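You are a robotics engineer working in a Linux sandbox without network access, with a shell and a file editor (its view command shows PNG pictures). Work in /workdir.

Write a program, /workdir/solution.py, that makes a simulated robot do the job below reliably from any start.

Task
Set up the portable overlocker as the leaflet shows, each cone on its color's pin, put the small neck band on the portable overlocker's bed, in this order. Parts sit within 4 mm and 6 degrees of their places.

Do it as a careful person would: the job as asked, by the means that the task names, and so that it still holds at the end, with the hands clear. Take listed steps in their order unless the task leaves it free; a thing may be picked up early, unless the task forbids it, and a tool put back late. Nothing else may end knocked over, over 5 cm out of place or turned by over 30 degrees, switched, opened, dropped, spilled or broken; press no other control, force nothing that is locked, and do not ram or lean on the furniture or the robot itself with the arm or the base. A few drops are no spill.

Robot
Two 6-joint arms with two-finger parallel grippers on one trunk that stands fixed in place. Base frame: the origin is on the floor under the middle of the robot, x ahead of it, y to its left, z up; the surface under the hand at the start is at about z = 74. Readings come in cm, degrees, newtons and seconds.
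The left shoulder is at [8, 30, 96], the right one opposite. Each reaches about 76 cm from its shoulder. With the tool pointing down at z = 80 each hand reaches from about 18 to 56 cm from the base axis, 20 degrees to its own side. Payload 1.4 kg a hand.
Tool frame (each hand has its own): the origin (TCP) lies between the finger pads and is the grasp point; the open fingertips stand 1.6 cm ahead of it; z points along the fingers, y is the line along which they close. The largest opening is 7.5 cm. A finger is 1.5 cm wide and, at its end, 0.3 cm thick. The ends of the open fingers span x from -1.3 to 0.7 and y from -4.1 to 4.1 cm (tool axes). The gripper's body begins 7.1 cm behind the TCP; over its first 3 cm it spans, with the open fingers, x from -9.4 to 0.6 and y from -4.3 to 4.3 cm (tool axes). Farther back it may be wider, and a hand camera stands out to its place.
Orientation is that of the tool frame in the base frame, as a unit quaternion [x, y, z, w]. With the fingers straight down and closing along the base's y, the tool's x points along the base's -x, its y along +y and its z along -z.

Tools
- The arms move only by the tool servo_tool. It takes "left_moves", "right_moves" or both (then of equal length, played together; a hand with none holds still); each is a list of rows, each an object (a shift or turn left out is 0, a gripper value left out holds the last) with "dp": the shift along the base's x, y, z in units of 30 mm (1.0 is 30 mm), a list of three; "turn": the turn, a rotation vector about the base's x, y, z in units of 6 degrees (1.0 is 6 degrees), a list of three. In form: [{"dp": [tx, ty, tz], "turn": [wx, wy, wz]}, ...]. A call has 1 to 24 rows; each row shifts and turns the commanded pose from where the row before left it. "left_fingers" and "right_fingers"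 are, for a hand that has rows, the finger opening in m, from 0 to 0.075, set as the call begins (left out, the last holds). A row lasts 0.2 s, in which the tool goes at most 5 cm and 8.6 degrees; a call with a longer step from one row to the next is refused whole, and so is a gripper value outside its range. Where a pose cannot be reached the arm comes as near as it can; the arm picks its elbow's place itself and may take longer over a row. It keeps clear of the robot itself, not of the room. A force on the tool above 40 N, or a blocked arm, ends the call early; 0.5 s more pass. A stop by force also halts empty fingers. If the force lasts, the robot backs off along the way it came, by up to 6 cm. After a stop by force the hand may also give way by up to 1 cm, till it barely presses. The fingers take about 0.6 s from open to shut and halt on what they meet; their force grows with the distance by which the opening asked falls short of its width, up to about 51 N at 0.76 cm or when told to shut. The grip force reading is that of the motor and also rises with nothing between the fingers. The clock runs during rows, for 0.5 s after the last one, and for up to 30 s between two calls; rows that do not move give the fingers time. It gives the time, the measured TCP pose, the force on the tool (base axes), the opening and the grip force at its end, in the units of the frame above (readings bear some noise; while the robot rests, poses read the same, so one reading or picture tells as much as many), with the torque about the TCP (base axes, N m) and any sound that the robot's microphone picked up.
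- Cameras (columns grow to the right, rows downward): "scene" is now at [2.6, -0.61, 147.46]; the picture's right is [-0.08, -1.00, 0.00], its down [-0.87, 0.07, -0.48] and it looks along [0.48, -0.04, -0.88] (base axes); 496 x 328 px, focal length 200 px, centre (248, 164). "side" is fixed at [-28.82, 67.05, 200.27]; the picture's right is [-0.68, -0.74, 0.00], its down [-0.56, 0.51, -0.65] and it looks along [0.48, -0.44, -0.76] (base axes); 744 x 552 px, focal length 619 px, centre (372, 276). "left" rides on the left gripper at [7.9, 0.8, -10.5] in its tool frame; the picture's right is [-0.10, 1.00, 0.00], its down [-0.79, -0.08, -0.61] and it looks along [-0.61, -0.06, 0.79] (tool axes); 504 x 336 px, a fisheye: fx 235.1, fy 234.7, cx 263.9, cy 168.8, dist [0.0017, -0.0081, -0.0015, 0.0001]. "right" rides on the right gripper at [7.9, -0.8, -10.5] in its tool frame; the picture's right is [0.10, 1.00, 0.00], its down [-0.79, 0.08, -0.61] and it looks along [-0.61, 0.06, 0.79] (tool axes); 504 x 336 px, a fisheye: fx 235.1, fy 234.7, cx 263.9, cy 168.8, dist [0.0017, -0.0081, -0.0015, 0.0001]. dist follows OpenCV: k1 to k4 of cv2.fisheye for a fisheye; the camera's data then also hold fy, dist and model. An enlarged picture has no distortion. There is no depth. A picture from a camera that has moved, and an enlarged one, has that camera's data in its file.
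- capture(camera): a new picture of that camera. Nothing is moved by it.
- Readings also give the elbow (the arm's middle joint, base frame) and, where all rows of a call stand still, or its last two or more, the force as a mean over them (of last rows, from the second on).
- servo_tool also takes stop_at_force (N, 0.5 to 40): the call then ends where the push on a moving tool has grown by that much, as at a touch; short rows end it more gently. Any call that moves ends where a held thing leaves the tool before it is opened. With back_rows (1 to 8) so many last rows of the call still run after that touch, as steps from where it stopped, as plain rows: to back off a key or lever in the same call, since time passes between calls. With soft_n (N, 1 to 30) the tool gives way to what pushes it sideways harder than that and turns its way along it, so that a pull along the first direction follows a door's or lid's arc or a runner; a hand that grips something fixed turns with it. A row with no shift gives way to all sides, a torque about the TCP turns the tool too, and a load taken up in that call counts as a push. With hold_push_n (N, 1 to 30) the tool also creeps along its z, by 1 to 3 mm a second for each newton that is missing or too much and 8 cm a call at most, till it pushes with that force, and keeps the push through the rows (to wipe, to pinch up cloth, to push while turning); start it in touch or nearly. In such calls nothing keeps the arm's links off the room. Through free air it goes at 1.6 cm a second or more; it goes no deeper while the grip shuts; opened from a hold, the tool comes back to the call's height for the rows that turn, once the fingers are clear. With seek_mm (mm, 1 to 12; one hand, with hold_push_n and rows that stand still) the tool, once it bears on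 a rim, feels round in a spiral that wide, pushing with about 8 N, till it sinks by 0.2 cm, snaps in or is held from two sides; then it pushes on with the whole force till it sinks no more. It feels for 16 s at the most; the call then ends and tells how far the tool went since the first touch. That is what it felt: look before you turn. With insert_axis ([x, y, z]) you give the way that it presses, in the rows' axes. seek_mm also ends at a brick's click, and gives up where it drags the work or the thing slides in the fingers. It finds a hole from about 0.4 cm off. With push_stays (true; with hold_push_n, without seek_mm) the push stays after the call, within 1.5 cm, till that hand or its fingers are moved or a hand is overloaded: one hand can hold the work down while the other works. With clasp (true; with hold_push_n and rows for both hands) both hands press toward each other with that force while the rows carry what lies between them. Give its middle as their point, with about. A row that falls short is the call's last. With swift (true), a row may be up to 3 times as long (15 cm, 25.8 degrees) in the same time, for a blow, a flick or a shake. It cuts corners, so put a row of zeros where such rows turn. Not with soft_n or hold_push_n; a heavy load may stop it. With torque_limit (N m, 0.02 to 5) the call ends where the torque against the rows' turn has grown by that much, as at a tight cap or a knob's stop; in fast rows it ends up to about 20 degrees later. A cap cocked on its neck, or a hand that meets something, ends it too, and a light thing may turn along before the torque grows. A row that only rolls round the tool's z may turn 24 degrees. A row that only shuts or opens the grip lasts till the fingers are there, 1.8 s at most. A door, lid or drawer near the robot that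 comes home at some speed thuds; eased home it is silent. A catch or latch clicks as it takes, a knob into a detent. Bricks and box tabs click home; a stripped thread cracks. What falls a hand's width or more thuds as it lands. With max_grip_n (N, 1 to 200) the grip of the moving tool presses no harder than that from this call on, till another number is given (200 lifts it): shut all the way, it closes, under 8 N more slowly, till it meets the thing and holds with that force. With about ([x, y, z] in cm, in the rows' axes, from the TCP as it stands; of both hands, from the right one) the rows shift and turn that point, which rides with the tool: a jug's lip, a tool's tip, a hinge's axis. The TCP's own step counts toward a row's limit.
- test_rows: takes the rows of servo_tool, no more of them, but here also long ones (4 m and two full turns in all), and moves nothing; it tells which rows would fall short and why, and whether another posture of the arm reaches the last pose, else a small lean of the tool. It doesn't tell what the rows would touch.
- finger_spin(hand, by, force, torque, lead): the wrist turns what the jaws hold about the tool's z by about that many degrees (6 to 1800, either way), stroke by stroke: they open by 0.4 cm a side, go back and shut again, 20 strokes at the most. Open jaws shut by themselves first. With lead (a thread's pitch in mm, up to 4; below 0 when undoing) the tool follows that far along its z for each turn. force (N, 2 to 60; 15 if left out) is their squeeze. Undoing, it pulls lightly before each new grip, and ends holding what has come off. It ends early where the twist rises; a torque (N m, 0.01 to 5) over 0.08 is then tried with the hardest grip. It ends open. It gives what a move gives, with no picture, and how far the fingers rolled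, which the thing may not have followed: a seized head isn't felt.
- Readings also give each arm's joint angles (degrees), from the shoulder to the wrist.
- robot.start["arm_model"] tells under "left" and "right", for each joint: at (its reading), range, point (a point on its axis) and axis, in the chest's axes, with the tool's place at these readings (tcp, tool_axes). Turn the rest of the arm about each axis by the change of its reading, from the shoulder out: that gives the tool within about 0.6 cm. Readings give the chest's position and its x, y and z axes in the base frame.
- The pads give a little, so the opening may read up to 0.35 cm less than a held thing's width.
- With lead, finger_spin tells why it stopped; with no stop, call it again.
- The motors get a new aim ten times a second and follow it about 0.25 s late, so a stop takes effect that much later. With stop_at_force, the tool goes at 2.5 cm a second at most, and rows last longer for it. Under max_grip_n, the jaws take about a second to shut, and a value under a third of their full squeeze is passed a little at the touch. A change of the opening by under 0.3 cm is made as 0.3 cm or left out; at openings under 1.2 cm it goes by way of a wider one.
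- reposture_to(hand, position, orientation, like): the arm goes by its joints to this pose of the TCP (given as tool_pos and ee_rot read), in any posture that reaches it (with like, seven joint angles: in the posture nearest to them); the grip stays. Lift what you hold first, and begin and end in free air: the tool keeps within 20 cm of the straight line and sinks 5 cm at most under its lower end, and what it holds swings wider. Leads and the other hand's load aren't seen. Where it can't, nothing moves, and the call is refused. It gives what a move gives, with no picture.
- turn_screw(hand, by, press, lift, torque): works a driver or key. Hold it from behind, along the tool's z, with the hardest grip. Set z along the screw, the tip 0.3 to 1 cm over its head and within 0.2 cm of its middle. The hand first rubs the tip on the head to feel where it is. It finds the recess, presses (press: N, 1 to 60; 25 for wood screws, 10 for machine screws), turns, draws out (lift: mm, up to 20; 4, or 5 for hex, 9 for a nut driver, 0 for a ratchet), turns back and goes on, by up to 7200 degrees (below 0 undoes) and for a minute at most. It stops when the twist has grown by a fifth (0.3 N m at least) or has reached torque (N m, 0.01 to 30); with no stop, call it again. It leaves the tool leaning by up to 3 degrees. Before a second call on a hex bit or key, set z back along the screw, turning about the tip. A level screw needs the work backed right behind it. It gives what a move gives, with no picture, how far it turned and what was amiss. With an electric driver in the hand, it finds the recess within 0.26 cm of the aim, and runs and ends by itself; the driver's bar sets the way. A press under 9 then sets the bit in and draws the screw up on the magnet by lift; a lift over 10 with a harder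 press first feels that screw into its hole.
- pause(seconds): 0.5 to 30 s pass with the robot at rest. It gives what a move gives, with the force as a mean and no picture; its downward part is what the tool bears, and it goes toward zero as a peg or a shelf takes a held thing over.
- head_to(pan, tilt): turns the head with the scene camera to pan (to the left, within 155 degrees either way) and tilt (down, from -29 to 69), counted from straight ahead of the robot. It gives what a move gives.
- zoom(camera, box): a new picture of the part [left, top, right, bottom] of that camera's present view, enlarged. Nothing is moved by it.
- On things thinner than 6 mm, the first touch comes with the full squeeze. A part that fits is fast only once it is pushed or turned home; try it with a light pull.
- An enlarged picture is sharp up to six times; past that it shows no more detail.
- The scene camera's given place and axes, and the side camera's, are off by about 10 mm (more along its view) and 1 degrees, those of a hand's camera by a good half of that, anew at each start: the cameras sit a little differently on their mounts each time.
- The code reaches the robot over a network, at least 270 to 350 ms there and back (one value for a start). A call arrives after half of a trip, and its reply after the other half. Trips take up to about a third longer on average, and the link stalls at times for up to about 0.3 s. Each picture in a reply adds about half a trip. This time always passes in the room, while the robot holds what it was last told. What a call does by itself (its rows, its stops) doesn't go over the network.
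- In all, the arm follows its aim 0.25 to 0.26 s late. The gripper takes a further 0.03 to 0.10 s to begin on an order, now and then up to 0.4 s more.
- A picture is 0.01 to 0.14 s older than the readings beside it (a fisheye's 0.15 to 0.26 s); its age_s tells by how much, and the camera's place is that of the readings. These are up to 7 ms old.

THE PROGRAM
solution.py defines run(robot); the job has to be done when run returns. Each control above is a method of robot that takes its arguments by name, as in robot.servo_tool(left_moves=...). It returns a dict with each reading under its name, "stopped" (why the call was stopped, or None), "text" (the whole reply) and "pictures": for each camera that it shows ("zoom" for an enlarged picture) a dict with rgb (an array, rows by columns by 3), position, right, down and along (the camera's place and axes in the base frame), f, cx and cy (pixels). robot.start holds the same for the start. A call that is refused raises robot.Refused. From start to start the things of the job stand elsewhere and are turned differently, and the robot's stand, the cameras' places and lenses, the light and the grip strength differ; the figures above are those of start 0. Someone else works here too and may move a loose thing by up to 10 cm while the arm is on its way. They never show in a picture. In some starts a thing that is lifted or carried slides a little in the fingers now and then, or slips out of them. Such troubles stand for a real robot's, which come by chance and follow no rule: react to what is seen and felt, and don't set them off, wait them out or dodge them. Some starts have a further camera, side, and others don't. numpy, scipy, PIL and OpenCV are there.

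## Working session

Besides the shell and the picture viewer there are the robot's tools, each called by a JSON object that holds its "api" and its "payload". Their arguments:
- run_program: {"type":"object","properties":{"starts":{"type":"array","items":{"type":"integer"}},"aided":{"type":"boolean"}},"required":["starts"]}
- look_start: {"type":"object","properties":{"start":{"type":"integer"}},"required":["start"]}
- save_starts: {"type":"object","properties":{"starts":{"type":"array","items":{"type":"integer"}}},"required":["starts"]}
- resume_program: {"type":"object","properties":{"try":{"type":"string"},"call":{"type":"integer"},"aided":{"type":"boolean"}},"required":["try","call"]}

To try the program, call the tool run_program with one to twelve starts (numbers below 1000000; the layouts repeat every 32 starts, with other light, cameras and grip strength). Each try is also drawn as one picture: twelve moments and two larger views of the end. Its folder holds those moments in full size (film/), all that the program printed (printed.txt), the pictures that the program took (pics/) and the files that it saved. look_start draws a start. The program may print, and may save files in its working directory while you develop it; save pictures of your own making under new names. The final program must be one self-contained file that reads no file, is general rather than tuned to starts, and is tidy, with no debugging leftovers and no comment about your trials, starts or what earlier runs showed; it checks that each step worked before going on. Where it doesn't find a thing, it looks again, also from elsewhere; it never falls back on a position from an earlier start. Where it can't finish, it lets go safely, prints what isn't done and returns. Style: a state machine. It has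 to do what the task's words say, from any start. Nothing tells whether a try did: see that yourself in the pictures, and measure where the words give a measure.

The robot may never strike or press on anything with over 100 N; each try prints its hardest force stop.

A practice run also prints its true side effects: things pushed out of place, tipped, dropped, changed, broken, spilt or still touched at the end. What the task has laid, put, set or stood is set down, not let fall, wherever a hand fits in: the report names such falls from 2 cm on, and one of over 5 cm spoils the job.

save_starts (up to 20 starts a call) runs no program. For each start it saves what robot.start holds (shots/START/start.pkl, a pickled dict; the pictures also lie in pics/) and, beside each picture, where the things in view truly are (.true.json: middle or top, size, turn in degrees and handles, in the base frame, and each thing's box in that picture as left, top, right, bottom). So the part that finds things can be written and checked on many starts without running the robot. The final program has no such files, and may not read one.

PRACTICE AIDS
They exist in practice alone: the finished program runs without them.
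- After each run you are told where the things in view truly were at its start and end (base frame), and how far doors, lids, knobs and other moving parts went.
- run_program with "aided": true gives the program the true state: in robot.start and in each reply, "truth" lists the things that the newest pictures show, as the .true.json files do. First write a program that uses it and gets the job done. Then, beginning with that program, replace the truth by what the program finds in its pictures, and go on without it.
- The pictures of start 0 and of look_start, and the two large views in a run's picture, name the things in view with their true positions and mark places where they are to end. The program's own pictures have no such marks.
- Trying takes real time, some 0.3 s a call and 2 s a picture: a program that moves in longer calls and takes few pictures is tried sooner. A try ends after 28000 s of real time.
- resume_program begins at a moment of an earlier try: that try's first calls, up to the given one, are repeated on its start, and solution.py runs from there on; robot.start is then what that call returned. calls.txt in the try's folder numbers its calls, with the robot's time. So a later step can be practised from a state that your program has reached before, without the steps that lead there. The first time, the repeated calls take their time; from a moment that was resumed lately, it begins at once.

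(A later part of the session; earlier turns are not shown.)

```bash
cd /workdir && cat src/i_robot.py src/k_skills.py dev/dbg.py; cat dev/sm dev/lg
```

```text
# --------------------------------------------------------------------------- driving the robot

STILL = {'dp': [0, 0, 0]}
MAX_ROWS = 24
GUARD = 25  # N; a force that the joints' friction does not feign
CREEP = 0.04  # cm a row for each newton of push
PANORAMA_SCALE = 3


class Setback(Exception):
    """A step did not work as planned."""


def row_of(twist):
    return {'dp': [float(v) / 3 for v in twist[:3]], 'turn': [float(v) / 6 for v in twist[3:]]}


def exposed_like(whole, tile):
    """The pixels of an enlarged picture, made as bright as they are in the whole one."""
    rgb, scale = np.asarray(tile['rgb'], np.float32), tile['f'] / whole.f[0]
    warp = np.c_[scale * np.eye(2), np.array([tile['cx'], tile['cy']]) - 0.5 - scale * whole.c]
    model = cv2.warpAffine(whole.image, warp, rgb.shape[1::-1], borderMode=cv2.BORDER_REPLICATE)
    wanted, present = (cv2.GaussianBlur(image.mean(2), (0, 0), 25) + 1 for image in (model, rgb))
    return np.clip(rgb * (wanted / present)[..., None], 0, 255).astype(np.uint8)


class Arm(Reach):
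    """An arm with its gripper and camera."""

    def __init__(self, rig, name, side):
        super().__init__(side)
        self.rig, self.name, self.joints = rig, name, None
        self.note(rig.robot.start)
        self.mount = self.given_mount = self.reading.inv() @ Picture(rig.robot.start['pictures'][name]).given
        self.white, self.calibrated = None, False
        self.exit = None  # the pose to which the hand draws back from close quarters

    def note(self, reply):
        """Takes over the readings; what was learnt of the last posture fades as the arm leaves it."""
        turn = Rotation.from_quat(reply[self.name + '_ee_rot']).as_matrix()
        self.reading = Pose(reply[self.name + '_tool_pos'], turn)
        self.opening, self.force = reply[self.name + '_opening'], np.array(reply[self.name + '_force'])
        before, self.joints = self.joints, joints_for(self.side, self.reading.p, self.reading.R)[0][0]
        if before is not None and norm(self.joints - before) > 0.15:
            fading = np.ones(len(self.errors))
            fading[-6:] = 0.97 * np.exp(-norm(self.joints - before) / 30)
            self.errors = self.errors * fading
            self.doubt = self.doubt * np.outer(fading, fading) + np.diag(1 - fading ** 2)

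    @property
    def modes(self):
        return Posture(self.side, self.joints).error_modes()[0]

    @property
    def tool(self):
        return self.reading.moved(self.modes @ self.errors)

    def bodies(self):
        """The hand, and the links with the camera, where they are now."""
        centres, radii = self.balls(self.joints, self.opening)
        chosen = np.r_[:len(LINK_RADII), -5:0]
        return [Body(hand_shapes(round(self.opening, 1)), self.tool), Body([Balls(centres[0, chosen], radii[chosen])])]

    def send(self, rows, opening=None, **options):
        if opening is not None:
            options[self.name + '_fingers'] = float(np.clip(opening, 0, MAX_OPENING)) / 100
        return self.rig.call('servo_tool', **{self.name + '_moves': rows}, **options)

    def fingers(self, opening, **options):
        return self.send([STILL] * 3, opening, **options)

    def follow(self, path, speed):
        """Runs along joint waypoints at about speed cm a row, slower at ends and bends; tells if the hand arrived."""
        fine = np.vstack([a + np.outer(np.arange(50) / 50, b - a) for a, b in zip(path, path[1:])] + [path[-1]])
        posture = Posture(self.side, fine)
        turns = np.linalg.norm(spin_of(posture.R[1:] @ posture.R[:-1].transpose(0, 2, 1)), axis=1)
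        shifts, bending = np.linalg.norm(np.diff(posture.p, axis=0), axis=1), np.abs(np.diff(fine[:, :3], axis=0)).max(1)
        steps = np.max([shifts, turns / 2, bending / 1.8], axis=0) / speed
        done = np.cumsum(steps) - steps / 2
        legs = np.diff(posture.p[::50], axis=0)
        bends = [done[50 * k] for k in range(1, len(legs)) if angle_between(legs[k - 1], legs[k]) > 40]
        steps = steps / np.clip(np.sqrt(np.abs(done[:, None] - [0, *bends, steps.sum()]).min(1) / 1.5), 0.35, 1)
        clock = np.r_[0, np.cumsum(steps)]
        ticks = np.linspace(0, clock[-1], int(clock[-1]) + 2)[1:]
        posture = Posture(self.side, np.array([np.interp(ticks, clock, column) for column in fine.T]).T)
        poses = [Pose(p, R) for p, R in zip(posture.p, posture.R)]
        for batch in np.array_split(np.arange(len(poses)), -(-len(poses) // MAX_ROWS)):
            stops = [self.reading] + [poses[k] for k in batch]
            reply = self.send([row_of(a.twist_to(b)) for a, b in zip(stops, stops[1:])])
            miss = self.reading.twist_to(stops[-1])
            if reply['stopped'] or norm(miss[:3]) > 1.5 or norm(miss[3:]) > 4:
                return False
        return True

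    def posture_for(self, target):
        """The joint readings at which the true tool is at the target."""
        joints, room = self.joints_to(target.p[None], target.R[None])
        if room[0] < -2:
            raise Setback('out of reach of the %s arm' % self.name)
        return joints[0]

    def twist_to(self, target):
        """The change of the reading that brings the true tool to the target."""
        posture = Posture(self.side, self.posture_for(target))
        return self.reading.twist_to(Pose(posture.p[0], posture.R[0]))

    def glide(self, target, speed=1.5, **options):
        """Goes straight to the target at speed cm a row."""
        twist = self.twist_to(target)
        count = min(int(max(norm(twist[:3]), norm(twist[3:]) / 2.5) / speed) + 1, MAX_ROWS)
        return self.send([row_of(twist / count)] * count, **options)

    def settle(self, target):
        """Glides to the target, and again while the hand lies off; tells if it got there."""
        for _ in range(3):
            if self.glide(target, stop_at_force=GUARD)['stopped']:
                return False
            if norm(self.tool.p - target.p) < 0.2:
                break
        return norm(self.tool.p - target.p) < 0.7

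    def creep(self, depth, push):
        """Sinks till the hand bears on something with this push, or by about depth."""
        floor, sunk = self.tool.p[2] - depth, np.inf
        while sunk > 0.1 and self.tool.p[2] > floor:
            before = self.tool.p[2]
            count = int(np.clip((before - floor) / (CREEP * push), 6, MAX_ROWS))
            self.send([STILL] * count, hold_push_n=push, insert_axis=[0, 0, -1])
            sunk = before - self.tool.p[2]

    def picture(self):
        """A picture of the hand's camera, taken when the arm has come to rest."""
        for _ in range(3):
            picture = Picture(self.rig.call('capture', camera=self.name)['pictures'][self.name], self.white)
            if norm(picture.given.p - self.reading(self.given_mount.p)) < 0.08:
                break
            self.rig.call('pause', seconds=0.5)
        picture.blockers = [self.bodies()[0], *self.rig.other(self).bodies()]
        self.place(picture)
        return picture

    def close_up(self, picture, point, half):
        """An enlargement round a point of the picture that was just taken."""
        centre = np.clip(picture.project(point), half, np.array(picture.free.shape[::-1]) - half)
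        enlarged = Picture(self.rig.enlarged(self.name, centre - half, 2 * half), picture.white)
        enlarged.blockers = list(picture.blockers)
        self.place(enlarged)
        return enlarged

    def place(self, picture):
        """Gives a picture that was taken in the present posture its true place."""
        picture.pose = (picture.given @ self.given_mount.inv()).moved(self.modes @ self.errors) @ self.mount
        picture.blockers[0] = self.bodies()[0]

    def find_mount(self, picture):
        """Finds from the fingers' outline where the camera truly sits; tells how well that fitted."""
        picture.pose, blockers, picture.blockers = self.given_mount, picture.blockers, []
        fit = fit_pose(Body(finger_edges(self.opening)), [picture], spread(0.55, 0.4), pivot=self.given_mount.p)
        picture.blockers = blockers
        return fit.quality, fit.pose.inv() @ self.given_mount

    def learn(self, picture, landmark, others):
        """Corrects the error modes by how a body of known place lies in the hand's picture; a poor fit widens the doubt."""
        modes, tool, best, needed = self.modes, self.tool, None, 0.3
        for doubt in (self.doubt, self.doubt + 0.08 * np.eye(len(self.doubt))):
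            span = modes @ doubt @ modes.T
            unsure = np.trace(span[:3, :3]) > 0.15 or np.trace(span[3:, 3:]) > 0.8
            fit = fit_pose(landmark, [picture], span, others, tool.p, search=unsure)
            if fit.quality > needed and fit.agreed > (35 if unsure else 25):
                best = fit, doubt, span
            if fit.quality > 0.6:
                break
            needed = max(fit.quality + 0.1, 0.35)
        if not best:
            return 0.0
        fit, doubt, span = best
        link = doubt @ modes.T
        self.errors = self.errors + link @ np.linalg.solve(span, tool.twist_to(landmark.pose @ fit.pose.inv() @ tool))
        self.doubt = doubt - link @ fit.information @ np.linalg.solve(np.eye(6) + span @ fit.information, link.T)
        self.place(picture)
        return fit.quality


class Rig:
    """The robot's arms and its scene camera."""

    def __init__(self, robot):
        self.robot = robot
        self.arms = [Arm(self, 'left', 1), Arm(self, 'right', -1)]
        self.askew = Pose()  # the scene camera's true pose in its given one
        self.view = None  # its last whole picture

    def other(self, arm):
        return self.arms[arm is self.arms[0]]

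    def call(self, control, **arguments):
        reply = getattr(self.robot, control)(**arguments)
        if 'left_tool_pos' in reply:
            for arm in self.arms:
                arm.note(reply)
        return reply

    def enlarged(self, camera, corner, size):
        return self.call('zoom', camera=camera, box=[float(v) for v in np.r_[corner, corner + size]])['pictures']['zoom']

    def place(self, picture):
        """Gives a picture of the scene camera its true place, and the arms that stand in its way."""
        picture.pose = picture.given @ self.askew
        picture.blockers = [body for arm in self.arms for body in arm.bodies()]
        return picture

    def close_up(self, point):
        """The scene camera's sharpest picture round a point."""
        size = np.array(self.view.free.shape[::-1])
        corner = np.clip(self.view.project(point) - size / 12, 0, size * 5 / 6)
        return self.place(Picture(self.enlarged('scene', corner, size / 6)))

    def panorama(self, points):
        """One sharp picture of the scene camera that holds these points, put together from enlarged ones."""
        whole = self.view = self.place(Picture(self.call('capture', camera='scene')['pictures']['scene']))
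        pixels, size = whole.project(points), np.array(whole.free.shape[::-1])
        low, high = np.clip(pixels.min(0), 0, size), np.clip(pixels.max(0), 0, size)
        tile = size / PANORAMA_SCALE
        counts = np.clip(np.ceil((high - low) / tile - 0.1), 1, PANORAMA_SCALE).astype(int)
        corner = np.clip((low + high - counts * tile) / 2, 0, size - counts * tile)
        tiles = [[self.enlarged('scene', corner + tile * (column, row), tile) for column in range(counts[0])]
                 for row in range(counts[1])]
        rgb = np.vstack([np.hstack([exposed_like(whole, t) for t in row]) for row in tiles])
        return self.place(Picture({**tiles[0][0], 'rgb': rgb}))


# --------------------------------------------------------------------------- the skills

RETRY_SHIFTS = 0.14 * np.array([0 * X, 0 * X, -X, Y, X, -Y, -2.2 * X, 2.2 * X])
Witness = Enum('Witness', 'HEAD HAND')  # who looks on from a second side: the scene camera or the other hand's


class Hands(Bench):
    """What the arms can do with the parts."""

    def find_close(self, part, arm, doubt, search):
        if self.refit(part, [self.hand_look(arm)], doubt, search) < 0.42:
            if not part.arm:
                self.doubt_place(part)
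            raise Setback('the %s is not where it was' % part.name)

    def approach(self, part, arm, grasp, site):
        """Brings the open hand before the part and finds the part from there; tells if it lies as planned."""
        arm.fingers(grasp.opening, max_grip_n=200)
        self.go(arm, site.tool.shifted(site.way))
        before, tilt = part.pose, 7 if part.kind.round else 1.5
        self.find_close(part, arm, spread(0.3, 2) if part.seen_close else spread((0.6, 0.6, 0.4), (tilt, tilt, 3)), True)
        as_planned = norm(part.middle - before(part.kind.middle)) < 1.2 and norm(before.twist_to(part.pose)[3:]) < 7
        as_planned, part.seen_close = as_planned or part.seen_close, True
        return as_planned

    def close_in(self, part, arm, hold, way):
        """Brings the open hand by sight to its hold, a pose in the part's frame."""
        arm.exit = arm.tool
        if not arm.settle((part.pose @ hold).shifted(0.38 * way)):
            raise Setback('the hand did not get to the %s' % part.name)
        self.find_close(part, arm, spread(0.2, 1.5), False)
        tool = part.pose @ hold
        if part.kind.soft:
            tool = tool.shifted(0.6 * Z)
        if not arm.settle(tool):
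            raise Setback('the hand met something at the %s' % part.name)

    def grip(self, part, arm, grasp, hold):
        """Shuts the fingers on the part, which is then this arm's load; cloth is gathered along the table."""
        if part.kind.soft:
            arm.creep(2.5, 3)
            arm.send([STILL] * 5, 0, hold_push_n=3, insert_axis=[0, 0, -1], max_grip_n=part.kind.squeeze)
            part.pose = (arm.tool @ hold.inv()).shifted(0.5 * Z)
        else:
            arm.fingers(0, max_grip_n=part.kind.squeeze)
        if not grasp.holds(arm.opening):
            arm.fingers(grasp.opening)
            raise Setback('the grasp missed the %s' % part.name)
        centring = (hold.inv()(part.kind.middle) - arm.tool.local(part.middle))[1] * Y
        part.arm, part.grasp, part.grip, part.handled = arm, grasp, (arm.tool.inv() @ part.pose).shifted(centring), True
        part.ride()

    def release(self, part):
        part.arm.fingers(part.grasp.opening)
        part.arm = part.grasp = part.grip = None

    def lift(self, part, height):
        arm = part.arm
        stopped = arm.glide(arm.tool.shifted(height * Z), 0.8)['stopped']
        part.ride()
        if stopped:
            self.release(part)
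            raise Setback('the %s did not come up' % part.name)
        arm.exit = None

    def let_go(self, part, way):
        """Opens the hand and draws it back."""
        arm = part.arm
        self.release(part)
        arm.exit = arm.tool.shifted(way)
        self.withdraw(arm)

    def withdraw(self, arm):
        """Takes the hand out of close quarters, if it is in any."""
        target, arm.exit = arm.exit, None
        stopped = target and arm.glide(target, 1.2)['stopped']
        if self.load(arm):
            self.load(arm).ride()
        if stopped:
            raise Setback('the %s hand met something as it drew back' % arm.name)

    def see_held(self, part, search=False, from_head=False):
        """Finds with the hand's own camera, and the scene camera if asked, how the part lies in it; cloth is only felt."""
        arm = part.arm
        if arm.opening < SHUT or part.kind.soft and not part.grasp.holds(arm.opening):
            raise Setback('the %s has slipped out' % part.name)
        pictures = [self.hand_look(arm)]
        if part.kind.soft:
            return
        if from_head:
            pictures.append(self.head_look(part.middle))
        for width in (1, 3, 7):
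            doubt = turned(spread(width * np.array([0.25, 0.08, 0.25]), width * np.array([1.5, 3, 1.5])), arm.tool.R)
            if self.refit(part, pictures, doubt, search or width > 1) > 0.38:
                return
        raise Setback('the %s is not in the hand as it was' % part.name)

    def watcher(self, part, point):
        """A way to find the held part's foot near the point from two sides, with the other hand's camera."""
        arm, postures, bearings = self.rig.other(part.arm), [], []
        marks = point + np.outer([0.3, 1.2, 2.2], Z)

        def taste(joints, eyes):
            views = unit(eyes - point)
            alike = sum(ramp(views @ bearing, 0.6, 0.95) for bearing in bearings)
            return 6 * alike + 2 * ramp(views[:, 2], 0.6, 0.95) + np.linalg.norm(eyes - point, axis=1) / 12

        for _ in range(2):
            joints = self.viewpoint(arm, marks, (14, 34), taste, part)
            if joints is not None:
                p, R = arm.true_poses(Posture(arm.side, joints))
                postures.append(joints)
                bearings.append(unit(Pose(p[0], R[0])(arm.mount.p) - point))
        if not postures:
            return lambda: self.see_held(part)

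        def watch():
            pictures = []
            for joints in sorted(postures, key=lambda posture: travel(posture, arm.joints)):
                if travel(joints, arm.joints) > 1.5:
                    self.travel_to(arm, joints)
                picture = self.hand_look(arm)
                pictures += [picture, arm.close_up(picture, point + 1.5 * Z, 60)]
            pictures += [self.head_look(point + 8 * Z), self.head_look(part.mark)]
            if self.refit(part, pictures, spread((0.45, 0.45, 0.2), 2.5), search=True) < 0.3:
                raise Setback('the %s is not in the hand as it was' % part.name)

        return watch

    @staticmethod
    def tool_for(part, goal, near):
        """The tool pose, close to near in its turn, that puts the held part at the goal."""
        now = near.R @ part.grip.R
        if part.kind.round:
            R = spin_onto(now[:, 2], goal.R[:, 2]) @ now
        else:
            R = max(goal.R @ part.kind.symmetries, key=lambda option: np.trace(option.T @ now))
        return Pose(goal.p, R) @ part.grip.inv()

    def line_up(self, part, goal):
        """Takes the held part to the goal in short steps; as long as the joints keep sliding, they steer it finely."""
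        arm, height = part.arm, part.pose.p[2] - goal.p[2]
        for left in np.linspace(height, 0, int(np.clip(height / 0.28, 1, 4)) + 1)[1:]:
            miss = (part.pose.p - goal.p) * (X + Y)
            target = goal.shifted(left * Z + unit(miss) * min(0.4 * norm(miss), 0.08))
            tool = self.tool_for(part, target, arm.tool)
            if norm(arm.tool.twist_to(tool)[3:]) > 15:
                raise Setback('the %s has turned in the hand' % part.name)
            stopped = arm.glide(tool, stop_at_force=GUARD)['stopped']
            part.ride()
            if stopped or norm(part.pose.p - target.p) > 1.5:
                raise Setback('the %s did not get over its place' % part.name)

    def lower(self, part, goal, push, least):
        """Lowers the held part till it rests or is at the least height over the goal; tells its height."""
        arm = part.arm
        arm.exit = arm.exit or arm.tool
        arm.creep(part.pose.p[2] - goal.p[2] - least, push)
        part.ride()
        return part.pose.p[2] - goal.p[2]

    def put_down(self, part, goal):
        """Lowers the held part onto a level top."""
        self.line_up(part, goal.shifted(2 * Z))
        if self.lower(part, goal, 3, -2.5) > 1.7:
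            raise Setback('the %s meets something on its way down' % part.name)

    def insert(self, part, step, goal):
        """Lines the held part up over its guide and lowers it to its seat; where it meets the rim, it tries again."""
        arm, mouth = part.arm, goal.shifted(step.mouth * Z)
        if step.witness is Witness.HAND:
            look = self.watcher(part, mouth.p)
        else:
            look = partial(self.see_held, part, from_head=step.witness is Witness.HEAD)
        sight_line = upright(0 * Z, heading(part.pose.p - arm.tool(arm.mount.p)))
        for attempt, shift in enumerate(sight_line(RETRY_SHIFTS)):
            if attempt or step.witness:
                look()
            for _ in range(3):
                self.line_up(part, mouth.shifted(shift + 1.2 * Z))
                look()
                if norm((part.pose.p - mouth.p - shift)[:2]) < 0.4 and part.pose.tilt < 2.5:
                    break
            self.line_up(part, mouth.shifted(shift + 0.3 * Z))
            height = self.lower(part, goal, 3, step.mouth - 2)
            for push in (6, 11):
                if step.drop + 0.3 < height < max(step.mouth - 1.1, 0.72 * step.mouth):
                    height = self.lower(part, goal, push, -0.6)
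            if height < max(step.drop + 0.55, min(step.mouth - 1.5, 1.8)):
                return
            self.lift(part, step.drop + step.rise - height)
        raise Setback('the %s does not go in' % part.name)
import pickle,time,traceback,os
np.set_printoptions(suppress=True,precision=2,linewidth=200)
T0=time.time(); DBG={'n':0,'truth':None,'calls':0}; LOGF=open('log.txt','w')
def say(*a): print(f'[{DBG["calls"]}|{DBG.get("clock",0):.0f}|{time.time()-T0:.0f}]',*a,flush=True,file=LOGF)
_call=Rig.call
def call(self,control,**kw):
    try: r=_call(self,control,**kw)
    except Exception as e: say('REFUSED',control,e); raise
    DBG['calls']+=1; DBG['clock']=r.get('clock',DBG.get('clock',0))
    if r.get('truth') and r.get('pictures'): DBG['truth']=r['truth']
    if r.get('stopped'): say('STOPPED',str(r['stopped'])[:110])
    if 'sound' in r.get('text','').lower(): say('SOUND',[l for l in r['text'].split('\n') if 'sound' in l.lower()])
    DBG['last']=r
    return r
Rig.call=call
def overlay(pic,bodies,tag,others=(),scale=2):
    im=cv2.resize((255*(pic.rgb[...,::-1]/255.)**.75).astype(np.uint8),None,fx=scale,fy=scale,interpolation=cv2.INTER_CUBIC)
    for b in bodies:
        e=Edges(pic,b,[o for o in bodies if o is not b]+list(others),b.pose.p)
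        for u,w in zip(e.pixels,e.crease):
            cv2.circle(im,tuple(np.round(((u+.5)*scale-.5)*8).astype(int)),6,(255,255,0) if w else (255,0,255),-1,cv2.LINE_AA,3)
    cv2.imwrite(f'o{DBG["calls"]:04d}_{tag}.jpg',im,[1,85])
def true_machine():
    for t in DBG['truth'] or []:
        if 'top' in t: DBG['M']=upright(t['top'],t['yaw'])@Pose((11,17,-9.5))
    return DBG.get('M')
def versus(bench,part):
    M=true_machine()
    if M is None: return ''
    mine=bench.machine.pose.local(part.middle); C=[t for t in DBG['truth'] if t['name'].split()[-1]==part.name.split()[-1] and 'centre' in t]
    if not C: return 'untold'
    t=min(C,key=lambda t:norm(M.local(t['centre'])-mine))
    return f"err {mine-M.local(t['centre'])} true tilt {t.get('tilt')} yaw {t.get('yaw')}"
_refit=Bench.refit
def refit(self,part,pictures,cov,search=False):
    b=part.pose; q=_refit(self,part,pictures,cov,search); d=b.twist_to(part.pose)
    say(f'refit {part.name} q{q:.2f} at',self.machine.pose.local(part.pose.p),f't{part.pose.tilt:.1f} y{part.pose.yaw:.1f} d{norm(d[:3]):.2f}/{norm(d[3:]):.1f}',versus(self,part))
    for i,p in enumerate(pictures): overlay(p,[part.body,self.machine],part.name.split()[-1]+str(i),self.things(part))
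    return q
Bench.refit=refit
_learn=Arm.learn
def learn(self,pic,lm,others):
    b=self.tool; f=_learn(self,pic,lm,others); d=b.twist_to(self.tool)
    if f<.5 or norm(d[:3])>.3 or norm(d[3:])>.6 or not self.calibrated: say(f'learn {self.name} q{f:.2f} n{DBG["fit"].agreed:.0f}',d if f else '')
    if not self.calibrated: overlay(pic,[lm],'cal',others,1)
    return f
Arm.learn=learn
_fm=Arm.find_mount
def fm(self,pic):
    q,m=_fm(self,pic); say(f'mount {self.name} q{q:.2f}',self.given_mount.twist_to(m),pic.white); return q,m
Arm.find_mount=fm
_survey=Bench.survey
def survey(self):
    p=_survey(self); overlay(p,[self.machine]+[q.body for q in self.parts if q.pose],'survey',scale=1)
    lost=[q.name for q in self.parts if not q.pose]; say('survey M',self.machine.pose.p,f'{self.machine.pose.yaw:.1f}','lost',lost,'heaps',len(self.heaps))
    return p
Bench.survey=survey
_lower=Hands.lower
def lower(self,part,goal,force,least):
    b=goal.local(part.pose.p); h=_lower(self,part,goal,force,least); say(f'lower F{force} from {b} h {h:.2f}',goal.local(part.pose.p)[:2],part.arm.force.round()); return h
Hands.lower=lower
_grip=Hands.grip
def grip(self,part,arm,grasp,hold):
    try: _grip(self,part,arm,grasp,hold)
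    finally: say('grip',arm.opening,'of',grasp.width)
Hands.grip=grip
_follow=Arm.follow
def follow(self,path,speed):
    ok=_follow(self,path,speed)
    if not ok: say('MISS joints',self.joints,'path',np.round(path).astype(int).tolist(),txt(DBG['last']))
    return ok
Arm.follow=follow
def traced(name):
    f=getattr(Job,name)
    def g(self):
        if name not in('plan','survey'): say('==',name.upper(),self.step.name)
        try: r=f(self)
        except Setback as e: say('!! SETBACK',e); raise
        if name=='plan':
            l=self.leg; d=lambda s:s and f'{s.cost:.1f}(t{angle_between(s.tool.R[:,2],-Z):.0f} h{heading(s.tool.R[:,2]):.0f})'
            say(f'== PLAN {self.step.name} {l.cost:.1f} {l.arm.name} w{l.grasp.width}',self.part.pose.p,d(l.pick),d(l.place),'final' if l.final else f'via {l.target.p} {l.target.yaw:.0f}/{l.target.tilt:.0f}','air' if l.taker else '','yield' if self.hands.heaps_yield else '')
        return r
    setattr(Job,name,g)
for _s in State:
    if _s is not State.END: traced(_s.name.lower())
def txt(r): return (r['text'].split('clock')[0]+'|'+r['text'].split('head pan')[1][20:]).replace('\n',' ')[:600]
FITS=[]; _fit=fit_pose
def fit_pose(body,pictures,covariance,others=(),pivot=None,search=True):
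    pics=[(int(p.rgb.sum()),p.pose,p.white,list(p.blockers)) for p in pictures]
    f=DBG['fit']=_fit(body,pictures,covariance,others,pivot,search)
    if pictures[0].rgb.shape[1]<600 and len(FITS)<400: FITS.append(dict(call=DBG['calls'],pics=pics,body=body,cov=covariance,others=list(others),pivot=pivot,search=search,fit=f,truth=DBG['truth']))
    return f
def dump():
    import sys,types
    m=types.ModuleType(__name__); m.__dict__.update(globals()); sys.modules[__name__]=m
    pickle.dump(FITS,open('fits.pkl','wb'))
_run=run
def run(robot):
    try: _run(robot)
    finally: dump(); print(f'real {time.time()-T0:.0f}s, cpu {time.process_time():.0f}s, {DBG["calls"]} calls')
SETBACKS_A_STEP=int(5)
import io,base64
def snapshot(job):
    import sys,types
    m=types.ModuleType(__name__); m.__dict__.update(globals()); sys.modules[__name__]=m
    kinds=[s.kind for s in job.steps]
    class P(pickle.Pickler):
        def persistent_id(s,o):
            if o is job.robot: return 'robot'
            if isinstance(o,Kind): return kinds.index(o)
    with open(f'snap{DBG["calls"]}.pkl','wb') as f: P(f).dump(job.__dict__)
def restore(job,data):
    kinds=[s.kind for s in job.steps]; robot=job.robot
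    class U(pickle.Unpickler):
        def persistent_load(s,k): return robot if k=='robot' else kinds[k]
        def find_class(s,m,n): return globals()[n] if n in globals() and not m.startswith(('numpy','scipy','builtins','copyreg')) else super().find_class(m,n)
    job.__dict__.update(U(io.BytesIO(data)).load())
_plan=Job.plan
def plan(self):
    snapshot(self); return _plan(self)
Job.plan=plan
RESUME=None
_init=Job.__init__
def init(self,robot):
    if RESUME is None: return _init(self,robot)
    class Fake: start=RESUME_START
    _init(self,Fake); self.robot=robot; restore(self,base64.b64decode(RESUME[1])); DBG['calls']=RESUME[0]
    Job.start=lambda self:State.PLAN
Job.__init__=init
#!/bin/bash
# summary of runs: sm 030
for d in /workdir/runs/$1*/; do echo "## $(basename $d) $(tail -2 $d/printed.txt | tr '\n' ' ' | cut -c1-150)"; grep -E "SETBACK|left the tool|REFUSED|SOUND| via |yield" $d/log.txt | sed 's/  */ /g; s/; the commanded.*//; s/|[0-9]*|[0-9]*\]/]/' | cut -c1-130 | head -${2:-12}; done
#!/bin/bash
# usage: lg RUN [grep -v patterns...]
f=$(ls -d /workdir/runs/$1*/ | head -1)log.txt; shift
a=(); for p in "$@"; do a+=(-e "$p"); done
grep -v -e STOPPED -e '== [AGC]' -e '== SEAT' "${a[@]}" $f | sed 's/true tilt/T/; s/cone holder/holder/; s/  */ /g; s/\[ /[/g' | cut -c1-135
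```

{"api": "run_program", "payload": {"starts": [1,4,5,10,12,14,15,16], "aided": true}}

```text
start 1: the program ran to its end; ended at 1246 s after 777 calls; force stops 0; side effects: none; picture: runs/032_start1/film.png
truly, at the start (base frame, cm): cone holder middle [22.5, 17.8, 76.5], turned 90.0 degrees; thread cone middle [47.0, 13.3, 80.4], turned -133.0 degrees; cone holder middle [22.5, 9.2, 76.5], turned 90.0 degrees; thread cone middle [37.5, 18.0, 80.4], turned 90.0 degrees; cone holder middle [20.5, 26.1, 75.7], turned -107.0 degrees; thread cone middle [57.5, 16.9, 79.6], turned 151.0 degrees; cone holder middle [29.5, 9.2, 76.5], turned 90.0 degrees; thread cone middle [37.5, 9.0, 80.4], turned 90.0 degrees; thread tree middle [49.3, -55.2, 89.0], turned 0.0 degrees; bed extension middle [49.3, -40.2, 78.4], turned -90.0 degrees; trim catcher middle [49.3, -48.4, 76.8], turned 0.0 degrees; small neck band middle [26.5, -44.3, 74.2], its own corners [[23.0, -52.2, 74.1], [29.6, -52.3, 74.1], [29.9, -52.2, 74.2], [23.3, -52.2, 74.3]], 55% lying open; portable overlocker's bed top [26.7, -18.3, 83.5], turned 0.0 degrees; grey cardigan middle [49.5, 35.9, 76.8], its own corners (two of the hem, then the upper outer ends) [[50.3, 43.3, 74.3], [56.5, 28.0, 74.3], [49.4, 30.4, 74.5], [43.8, 36.1, 74.2]], the middle of its top edge [55.3, 38.6, 74.2], 16% lying open; fittings board middle [49.3, -47.4, 76.0], turned -90.0 degrees; cone board middle [35.0, 13.5, 75.1], turned -90.0 degrees
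truly, at the end (base frame, cm): cone holder middle [32.6, -1.3, 79.2], turned 46.0 degrees; thread cone middle [25.7, -1.4, 83.5], turned -168.0 degrees; cone holder middle [43.0, -1.3, 79.2], turned 40.0 degrees; thread cone middle [32.5, -1.5, 83.5], turned 56.0 degrees; cone holder middle [25.5, -1.4, 79.2], turned -63.0 degrees; thread cone middle [43.0, -1.4, 83.5], turned 121.0 degrees; cone holder middle [50.0, -1.3, 79.2], turned 110.0 degrees; thread cone middle [50.0, -1.4, 83.5], turned 95.0 degrees; thread tree middle [37.1, -1.2, 91.7], turned 0.0 degrees; bed extension middle [24.5, -18.3, 79.8], turned 0.0 degrees; trim catcher middle [47.2, -31.0, 77.2], turned 180.0 degrees; small neck band middle [27.5, -18.1, 84.0], its own corners [[30.2, -10.3, 83.6], [23.7, -10.7, 83.6], [23.6, -10.8, 83.7], [30.0, -10.0, 83.7]], 53% lying open; portable overlocker's bed top [26.7, -18.3, 83.5], turned 0.0 degrees
setback: the cone holder is not where it was
all done
real 884s, cpu 116s, 777 calls

start 4: the program ran to its end; ended at 1126 s after 701 calls; force stops 0; side effects: none; picture: runs/032_start4/film.png
truly, at the start (base frame, cm): cone holder middle [22.5, 17.8, 76.5], turned 90.0 degrees; thread cone middle [55.5, 18.6, 79.6], turned 91.0 degrees; cone holder middle [22.5, 9.2, 76.5], turned 90.0 degrees; thread cone middle [38.6, 17.6, 80.4], turned -33.0 degrees; cone holder middle [30.5, 23.1, 76.2], turned 5.0 degrees; thread cone middle [46.5, 18.0, 80.4], turned 90.0 degrees; cone holder middle [29.5, 9.2, 76.5], turned 90.0 degrees; thread cone middle [37.5, 9.0, 80.4], turned 90.0 degrees; thread tree middle [45.9, -55.3, 89.0], turned -3.0 degrees; bed extension middle [46.8, -40.4, 78.4], turned -93.0 degrees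; trim catcher middle [49.9, -48.2, 76.8], turned -10.0 degrees; small neck band middle [26.5, -44.3, 74.2], its own corners [[23.0, -52.2, 74.1], [29.6, -52.3, 74.1], [29.9, -52.2, 74.2], [23.3, -52.2, 74.3]], 55% lying open; portable overlocker's bed top [26.7, -18.3, 83.5], turned 0.0 degrees; grey cardigan middle [49.5, 35.9, 76.8], its own corners (two of the hem, then the upper outer ends) [[50.3, 43.3, 74.3], [56.5, 28.0, 74.3], [49.4, 30.4, 74.5], [43.8, 36.1, 74.2]], the middle of its top edge [55.3, 38.6, 74.2], 16% lying open; fittings board middle [46.4, -47.6, 76.0], turned -93.0 degrees; cone board middle [35.0, 13.5, 75.1], turned -90.0 degrees
truly, at the end (base frame, cm): cone holder middle [32.6, -1.3, 79.2], turned 39.0 degrees; thread cone middle [25.5, -1.6, 83.5], turned 45.0 degrees; cone holder middle [25.6, -1.3, 79.2], turned 78.0 degrees; thread cone middle [32.4, -1.5, 83.5], turned -64.0 degrees; cone holder middle [50.0, -1.3, 79.2], turned -60.0 degrees; thread cone middle [42.9, -1.4, 83.5], turned 65.0 degrees; cone holder middle [43.0, -1.3, 79.2], turned -15.0 degrees; thread cone middle [50.1, -1.5, 83.5], turned 84.0 degrees; thread tree middle [38.0, -1.9, 91.7], turned 0.0 degrees; bed extension middle [24.5, -18.3, 79.8], turned 0.0 degrees; trim catcher middle [47.4, -31.0, 77.2], turned 0.0 degrees; small neck band middle [26.4, -17.9, 84.2], its own corners [[30.7, -11.0, 83.6], [24.2, -9.9, 83.6], [23.0, -10.3, 83.6], [29.6, -10.2, 83.7]], 54% lying open; portable overlocker's bed top [26.7, -18.3, 83.5], turned 0.0 degrees
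all done
real 864s, cpu 115s, 701 calls

start 5: the program ran to its end; ended at 1151 s after 717 calls; force stops 0; side effects: none; picture: runs/032_start5/film.png
truly, at the start (base frame, cm): cone holder middle [22.2, 17.1, 76.5], turned 91.0 degrees; thread cone middle [46.4, 8.7, 80.4], turned 91.0 degrees; cone holder middle [22.4, 8.5, 76.5], turned 91.0 degrees; thread cone middle [34.5, 16.9, 80.4], turned 16.0 degrees; cone holder middle [35.7, 26.6, 75.7], turned -146.0 degrees; thread cone middle [50.0, 16.8, 80.4], turned 143.0 degrees; cone holder middle [29.4, 8.7, 76.5], turned 91.0 degrees; thread cone middle [37.4, 8.6, 80.4], turned 91.0 degrees; thread tree middle [46.0, -55.6, 89.0], turned 0.0 degrees; bed extension middle [45.9, -40.7, 78.4], turned -90.0 degrees; trim catcher middle [54.1, -48.4, 76.8], turned -165.0 degrees; small neck band middle [26.5, -44.3, 74.2], its own corners [[23.0, -52.2, 74.1], [29.6, -52.3, 74.1], [29.9, -52.2, 74.2], [23.3, -52.2, 74.3]], 55% lying open; portable overlocker's bed top [26.7, -18.3, 83.5], turned 0.0 degrees; grey cardigan middle [49.5, 35.9, 76.8], its own corners (two of the hem, then the upper outer ends) [[50.3, 43.3, 74.3], [56.5, 28.0, 74.3], [49.4, 30.4, 74.5], [43.8, 36.1, 74.2]], the middle of its top edge [55.3, 38.6, 74.2], 16% lying open; cone board middle [34.8, 13.0, 75.1], turned -89.0 degrees; orange shorts middle [47.5, -69.5, 78.2], its own corners (two of the hem, then the upper outer ends) [[42.7, -66.7, 74.1], [46.1, -75.1, 74.1], [51.3, -71.9, 74.4], [51.2, -67.0, 74.1]], the middle of its top edge [54.9, -67.5, 74.2], 19% lying open
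truly, at the end (base frame, cm): cone holder middle [25.6, -1.3, 79.2], turned 43.0 degrees; thread cone middle [25.7, -1.3, 83.5], turned 66.0 degrees; cone holder middle [32.6, -1.3, 79.2], turned 142.0 degrees; thread cone middle [32.5, -1.3, 83.5], turned -9.0 degrees; cone holder middle [50.0, -1.3, 79.2], turned -155.0 degrees; thread cone middle [43.0, -1.3, 83.5], turned 113.0 degrees; cone holder middle [43.0, -1.3, 79.2], turned -16.0 degrees; thread cone middle [50.0, -1.1, 83.5], turned 71.0 degrees; thread tree middle [37.3, -1.3, 91.7], turned 0.0 degrees; bed extension middle [24.6, -18.4, 79.8], turned 0.0 degrees; trim catcher middle [47.4, -31.2, 77.2], turned 0.0 degrees; small neck band middle [25.1, -17.5, 84.2], its own corners [[29.7, -11.0, 83.6], [25.6, -10.8, 83.6], [22.5, -9.6, 84.0], [28.7, -9.9, 84.5]], 52% lying open; portable overlocker's bed top [26.7, -18.3, 83.5], turned 0.0 degrees
setback: the hand met something at the cone holder
setback: the thread tree is not where it was
all done
real 881s, cpu 133s, 717 calls

start 10: the program ran to its end; ended at 972 s after 596 calls; force stops 0; side effects: none; picture: runs/032_start10/film.png
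truly, at the start (base frame, cm): cone holder middle [32.5, 27.8, 76.5], turned 90.0 degrees; thread cone middle [66.7, 22.1, 79.6], turned 160.0 degrees; cone holder middle [32.5, 19.2, 76.5], turned 90.0 degrees; thread cone middle [47.5, 28.0, 80.4], turned 90.0 degrees; cone holder middle [35.0, 36.8, 75.7], turned 87.0 degrees; thread cone middle [55.0, 18.3, 80.4], turned -24.0 degrees; cone holder middle [39.5, 19.2, 76.5], turned 90.0 degrees; thread cone middle [46.9, 20.1, 80.4], turned 179.0 degrees; thread tree middle [55.5, -46.8, 89.0], turned 1.0 degrees; bed extension middle [55.2, -31.8, 78.4], turned -89.0 degrees; trim catcher middle [55.4, -40.0, 76.8], turned 1.0 degrees; small neck band middle [36.5, -34.3, 74.2], its own corners [[33.0, -42.2, 74.1], [39.6, -42.3, 74.1], [39.9, -42.2, 74.2], [33.3, -42.2, 74.3]], 55% lying open; portable overlocker's bed top [36.7, -8.3, 83.5], turned 0.0 degrees; cone board middle [45.0, 23.5, 75.1], turned -90.0 degrees; grey cardigan middle [59.5, 45.9, 76.8], its own corners (two of the hem, then the upper outer ends) [[60.3, 53.3, 74.3], [66.5, 38.0, 74.3], [59.4, 40.4, 74.5], [53.8, 46.1, 74.2]], the middle of its top edge [65.3, 48.6, 74.2], 16% lying open; orange shorts middle [57.5, -59.5, 78.2], its own corners (two of the hem, then the upper outer ends) [[52.7, -56.7, 74.1], [56.1, -65.1, 74.1], [61.3, -61.9, 74.4], [61.2, -57.0, 74.1]], the middle of its top edge [64.9, -57.5, 74.2], 19% lying open
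truly, at the end (base frame, cm): cone holder middle [35.5, 8.7, 79.2], turned 70.0 degrees; thread cone middle [35.5, 8.6, 83.5], turned 125.0 degrees; cone holder middle [42.6, 8.7, 79.2], turned 89.0 degrees; thread cone middle [42.6, 8.6, 83.5], turned 60.0 degrees; cone holder middle [53.0, 8.7, 79.2], turned 55.0 degrees; thread cone middle [53.1, 8.6, 83.5], turned -44.0 degrees; cone holder middle [59.9, 8.7, 79.2], turned 90.0 degrees; thread cone middle [60.0, 8.8, 83.5], turned 167.0 degrees; thread tree middle [47.7, 8.7, 91.7], turned 0.0 degrees; bed extension middle [34.5, -8.2, 79.8], turned 0.0 degrees; trim catcher middle [57.4, -20.9, 77.2], turned 0.0 degrees; small neck band middle [36.9, -8.1, 84.3], its own corners [[40.2, -0.9, 83.6], [35.9, -1.8, 83.6], [33.2, -0.7, 84.0], [39.4, 0.0, 84.7]], 51% lying open; portable overlocker's bed top [36.7, -8.3, 83.5], turned 0.0 degrees
setback: the trim catcher is not where it was
all done
real 722s, cpu 94s, 596 calls

start 12: the program ran to its end; ended at 232 s after 129 calls; force stops 0; side effects: none; picture: runs/032_start12/film.png
truly, at the start (base frame, cm): cone holder middle [22.5, 37.8, 76.5], turned 90.0 degrees; thread cone middle [46.5, 29.0, 80.4], turned 90.0 degrees; cone holder middle [22.5, 29.2, 76.5], turned 90.0 degrees; thread cone middle [37.5, 38.0, 80.4], turned 90.0 degrees; cone holder middle [31.3, 46.1, 75.7], turned -119.0 degrees; thread cone middle [59.5, 37.3, 76.3], turned 108.0 degrees; cone holder middle [29.5, 29.2, 76.5], turned 90.0 degrees; thread cone middle [38.1, 30.4, 80.4], turned 84.0 degrees; thread tree middle [48.2, -35.8, 89.0], turned 4.0 degrees; bed extension middle [47.3, -20.9, 78.4], turned -86.0 degrees; trim catcher middle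 [47.8, -29.1, 76.8], turned 4.0 degrees; small neck band middle [26.5, -24.3, 74.2], its own corners [[23.0, -32.2, 74.1], [29.6, -32.3, 74.1], [29.9, -32.2, 74.2], [23.3, -32.2, 74.3]], 55% lying open; portable overlocker's bed top [51.5, -9.8, 83.5], turned 89.0 degrees; fittings board middle [47.7, -28.1, 76.0], turned -86.0 degrees; grey cardigan middle [49.5, 55.9, 76.8], its own corners (two of the hem, then the upper outer ends) [[50.3, 63.3, 74.3], [56.5, 48.0, 74.3], [49.4, 50.4, 74.5], [43.8, 56.1, 74.2]], the middle of its top edge [55.3, 58.6, 74.2], 16% lying open; cone board middle [35.0, 33.5, 75.1], turned -90.0 degrees
truly, at the end (base frame, cm): cone holder middle [22.5, 37.8, 76.5], turned 90.0 degrees; thread cone middle [46.5, 29.0, 80.4], turned 90.0 degrees; cone holder middle [22.5, 29.2, 76.5], turned 90.0 degrees; thread cone middle [37.5, 38.0, 80.4], turned 90.0 degrees; cone holder middle [31.3, 46.1, 75.7], turned -119.0 degrees; thread cone middle [59.5, 37.3, 76.3], turned 108.0 degrees; cone holder middle [29.5, 29.2, 76.5], turned 90.0 degrees; thread cone middle [38.1, 30.4, 80.4], turned 84.0 degrees; thread tree middle [48.2, -35.8, 89.0], turned 4.0 degrees; bed extension middle [51.5, -11.9, 79.8], turned -91.0 degrees; trim catcher middle [47.8, -29.1, 76.8], turned 4.0 degrees; small neck band middle [26.5, -24.3, 74.2], its own corners [[23.0, -32.2, 74.1], [29.6, -32.3, 74.1], [29.9, -32.2, 74.2], [23.3, -32.2, 74.3]], 55% lying open; portable overlocker's bed top [51.5, -9.8, 83.5], turned 89.0 degrees
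setback: no way to bring the trim catcher to its place
setback: no way to bring the trim catcher to its place
setback: no way to bring the trim catcher to its place
setback: no way to bring the trim catcher to its place
setback: no way to bring the trim catcher to its place
not done: trim catcher, cone holder, cone holder, cone holder, cone holder, blue cone, green cone, red cone, yellow cone, thread tree, neck band
real 262s, cpu 70s, 129 calls

start 14: the program ran to its end; ended at 1024 s after 597 calls; force stops 0; side effects: none; picture: runs/032_start14/film.png
truly, at the start (base frame, cm): cone holder middle [22.5, 27.8, 76.5], turned 90.0 degrees; thread cone middle [46.5, 19.0, 80.4], turned 90.0 degrees; cone holder middle [22.5, 19.2, 76.5], turned 90.0 degrees; thread cone middle [44.0, 39.3, 77.4], turned -2.0 degrees; cone holder middle [35.3, 36.5, 75.7], turned -31.0 degrees; thread cone middle [56.9, 22.7, 79.6], turned -139.0 degrees; cone holder middle [29.5, 19.2, 76.5], turned 90.0 degrees; thread cone middle [37.3, 22.9, 80.4], turned 135.0 degrees; thread tree middle [47.6, -45.7, 89.0], turned 7.0 degrees; bed extension middle [45.9, -30.8, 78.4], turned -83.0 degrees; trim catcher middle [46.9, -39.0, 76.8], turned 7.0 degrees; small neck band middle [26.5, -34.3, 74.2], its own corners [[23.0, -42.2, 74.1], [29.6, -42.3, 74.1], [29.9, -42.2, 74.2], [23.3, -42.2, 74.3]], 55% lying open; portable overlocker's bed top [26.7, -8.3, 83.5], turned 0.0 degrees; cone board middle [35.0, 23.5, 75.1], turned -90.0 degrees; orange shorts middle [47.5, -59.5, 78.2], its own corners (two of the hem, then the upper outer ends) [[42.7, -56.7, 74.1], [46.1, -65.1, 74.1], [51.3, -61.9, 74.4], [51.2, -57.0, 74.1]], the middle of its top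 edge [54.9, -57.5, 74.2], 19% lying open; grey cardigan middle [49.4, 46.1, 76.6], its own corners (two of the hem, then the upper outer ends) [[50.3, 53.3, 74.3], [56.5, 38.0, 74.3], [49.2, 40.6, 74.5], [43.9, 46.2, 74.3]], the middle of its top edge [55.4, 48.6, 74.2], 16% lying open
truly, at the end (base frame, cm): cone holder middle [32.5, 8.7, 79.2], turned 129.0 degrees; thread cone middle [25.7, 8.5, 83.5], turned 60.0 degrees; cone holder middle [25.6, 8.7, 79.2], turned 94.0 degrees; thread cone middle [32.7, 8.7, 83.5], turned 163.0 degrees; cone holder middle [50.0, 8.7, 79.2], turned -40.0 degrees; thread cone middle [42.9, 8.7, 83.5], turned -160.0 degrees; cone holder middle [42.9, 8.6, 79.2], turned 116.0 degrees; thread cone middle [49.9, 8.5, 83.5], turned 115.0 degrees; thread tree middle [37.5, 8.1, 91.7], turned 0.0 degrees; bed extension middle [24.7, -8.3, 79.8], turned 0.0 degrees; trim catcher middle [47.4, -21.0, 77.2], turned 180.0 degrees; small neck band middle [26.4, -8.4, 84.4], its own corners [[30.0, -1.4, 83.6], [23.5, -0.9, 83.6], [23.2, -0.9, 84.1], [29.3, -0.5, 84.0]], 49% lying open; portable overlocker's bed top [26.7, -8.3, 83.5], turned 0.0 degrees
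all done
real 799s, cpu 110s, 597 calls

start 15: the program ran to its end; ended at 1060 s after 629 calls; force stops 0; side effects: none; picture: runs/032_start15/film.png
truly, at the start (base frame, cm): cone holder middle [32.5, 37.8, 76.5], turned 90.0 degrees; thread cone middle [65.2, 30.8, 79.6], turned -55.0 degrees; cone holder middle [32.5, 29.2, 76.5], turned 90.0 degrees; thread cone middle [47.5, 38.0, 80.4], turned 90.0 degrees; cone holder middle [39.5, 37.8, 76.5], turned 90.0 degrees; thread cone middle [56.5, 38.0, 80.4], turned 90.0 degrees; cone holder middle [39.5, 29.2, 76.5], turned 90.0 degrees; thread cone middle [48.9, 28.4, 80.4], turned 17.0 degrees; thread tree middle [56.9, -35.6, 89.0], turned -7.0 degrees; bed extension middle [58.7, -20.7, 78.4], turned -97.0 degrees; trim catcher middle [57.7, -28.9, 76.8], turned -7.0 degrees; small neck band middle [36.5, -24.3, 74.2], its own corners [[33.0, -32.2, 74.1], [39.6, -32.3, 74.1], [39.9, -32.2, 74.2], [33.3, -32.2, 74.3]], 55% lying open; portable overlocker's bed top [36.7, 1.7, 83.5], turned 0.0 degrees; fittings board middle [57.8, -27.9, 76.0], turned -97.0 degrees; orange shorts middle [57.5, -49.5, 78.2], its own corners (two of the hem, then the upper outer ends) [[52.7, -46.7, 74.1], [56.1, -55.1, 74.1], [61.3, -51.9, 74.4], [61.2, -47.0, 74.1]], the middle of its top edge [64.9, -47.5, 74.2], 19% lying open; cone board middle [45.0, 33.5, 75.1], turned -90.0 degrees
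truly, at the end (base frame, cm): cone holder middle [35.6, 18.7, 79.2], turned 51.0 degrees; thread cone middle [35.7, 18.6, 83.5], turned -80.0 degrees; cone holder middle [42.5, 18.6, 79.2], turned 70.0 degrees; thread cone middle [42.7, 18.6, 83.5], turned 54.0 degrees; cone holder middle [53.0, 18.7, 79.2], turned 69.0 degrees; thread cone middle [53.1, 18.6, 83.5], turned 69.0 degrees; cone holder middle [60.0, 18.7, 79.2], turned 80.0 degrees; thread cone middle [60.1, 18.5, 83.5], turned 6.0 degrees; thread tree middle [47.7, 18.7, 91.7], turned 0.0 degrees; bed extension middle [34.5, 1.8, 79.8], turned 0.0 degrees; trim catcher middle [57.3, -10.9, 77.7], turned 0.0 degrees; small neck band middle [38.1, 1.3, 84.0], its own corners [[34.1, -6.2, 83.6], [40.7, -6.6, 83.6], [40.5, -6.7, 83.7], [33.9, -6.1, 83.8]], 51% lying open; portable overlocker's bed top [36.7, 1.7, 83.5], turned 0.0 degrees
setback: the trim catcher does not sit in its place
setback: the trim catcher does not sit in its place
all done
real 800s, cpu 111s, 629 calls

start 16: the program crashed; ended at 1152 s after 681 calls; force stops 0; side effects: none; picture: runs/032_start16/film.png
truly, at the start (base frame, cm): cone holder middle [28.1, 33.5, 76.5], turned 89.0 degrees; thread cone middle [52.0, 24.3, 80.4], turned 89.0 degrees; cone holder middle [28.0, 24.9, 76.5], turned 89.0 degrees; thread cone middle [47.3, 35.5, 80.4], turned 49.0 degrees; cone holder middle [35.1, 38.1, 76.2], turned 60.0 degrees; thread cone middle [63.4, 39.0, 76.3], turned 128.0 degrees; cone holder middle [35.0, 24.8, 76.5], turned 89.0 degrees; thread cone middle [43.0, 24.5, 80.4], turned 89.0 degrees; thread tree middle [52.4, -41.4, 89.0], turned -2.0 degrees; bed extension middle [52.8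, -26.5, 78.4], turned -92.0 degrees; trim catcher middle [52.6, -34.7, 76.8], turned -2.0 degrees; small neck band middle [31.5, -29.3, 74.2], its own corners [[28.0, -37.2, 74.1], [34.6, -37.3, 74.1], [34.9, -37.2, 74.2], [28.3, -37.2, 74.3]], 55% lying open; portable overlocker's bed top [31.5, -1.8, 83.5], turned -1.0 degrees; cone board middle [40.5, 29.0, 75.1], turned -91.0 degrees; fittings board middle [52.6, -33.7, 76.0], turned -92.0 degrees; grey cardigan middle [54.5, 50.9, 76.8], its own corners (two of the hem, then the upper outer ends) [[55.3, 58.3, 74.3], [61.5, 43.0, 74.3], [54.4, 45.4, 74.5], [48.8, 51.1, 74.2]], the middle of its top edge [60.3, 53.6, 74.2], 16% lying open
truly, at the end (base frame, cm): cone holder middle [37.7, 15.0, 79.2], turned 57.0 degrees; thread cone middle [30.8, 15.3, 83.5], turned 68.0 degrees; cone holder middle [30.7, 15.2, 79.2], turned 79.0 degrees; thread cone middle [37.7, 15.2, 83.5], turned 17.0 degrees; cone holder middle [55.1, 14.7, 79.2], turned -16.0 degrees; thread cone middle [48.0, 14.9, 83.5], turned 33.0 degrees; cone holder middle [48.1, 14.8, 79.2], turned 74.0 degrees; thread cone middle [55.2, 14.6, 83.5], turned 73.0 degrees; thread tree middle [43.1, 14.5, 91.7], turned -1.0 degrees; bed extension middle [29.3, -1.8, 79.8], turned -1.0 degrees; trim catcher middle [52.0, -15.0, 77.2], turned 179.0 degrees; small neck band middle [31.5, -2.2, 84.3], its own corners [[28.3, -9.9, 83.6], [34.9, -9.0, 83.6], [33.6, -10.1, 83.6], [27.1, -9.4, 83.7]], 51% lying open; portable overlocker's bed top [31.5, -1.8, 83.5], turned -1.0 degrees
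setback: the neck band does not sit in its place
setback: the neck band is not where it was
real 842s, cpu 104s, 681 calls
Traceback (most recent call last):
  File "solution.py", line 2587, in run
    try: _run(robot)
         ~~~~^^^^^^^
  File "solution.py", line 2486, in run
    Job(robot).run()
    ~~~~~~~~~~~~~~^^
  File "solution.py", line 2295, in run
    state = getattr(self, state.name.lower())()
  File "solution.py", line 2608, in plan
    snapshot(self); return _plan(self)
                           ~~~~~^^^^^^
  File "solution.py", line 2569, in g
    say(f'== PLAN {self.step.name} {l.cost:.1f} {l.arm.name} w{l.grasp.width}',self.part.pose.p,d(l.pick),d(l.place),'final' if l.final else f'via {l.target.p} {l.target.yaw:.0f}/{l.target.tilt:.0f}','air' if l.taker else '','yield' if self.hands.heaps_yield else '')
                                                                               ^^^^^^^^^^^^^^^^
AttributeError: 'NoneType' object has no attribute 'p'
```

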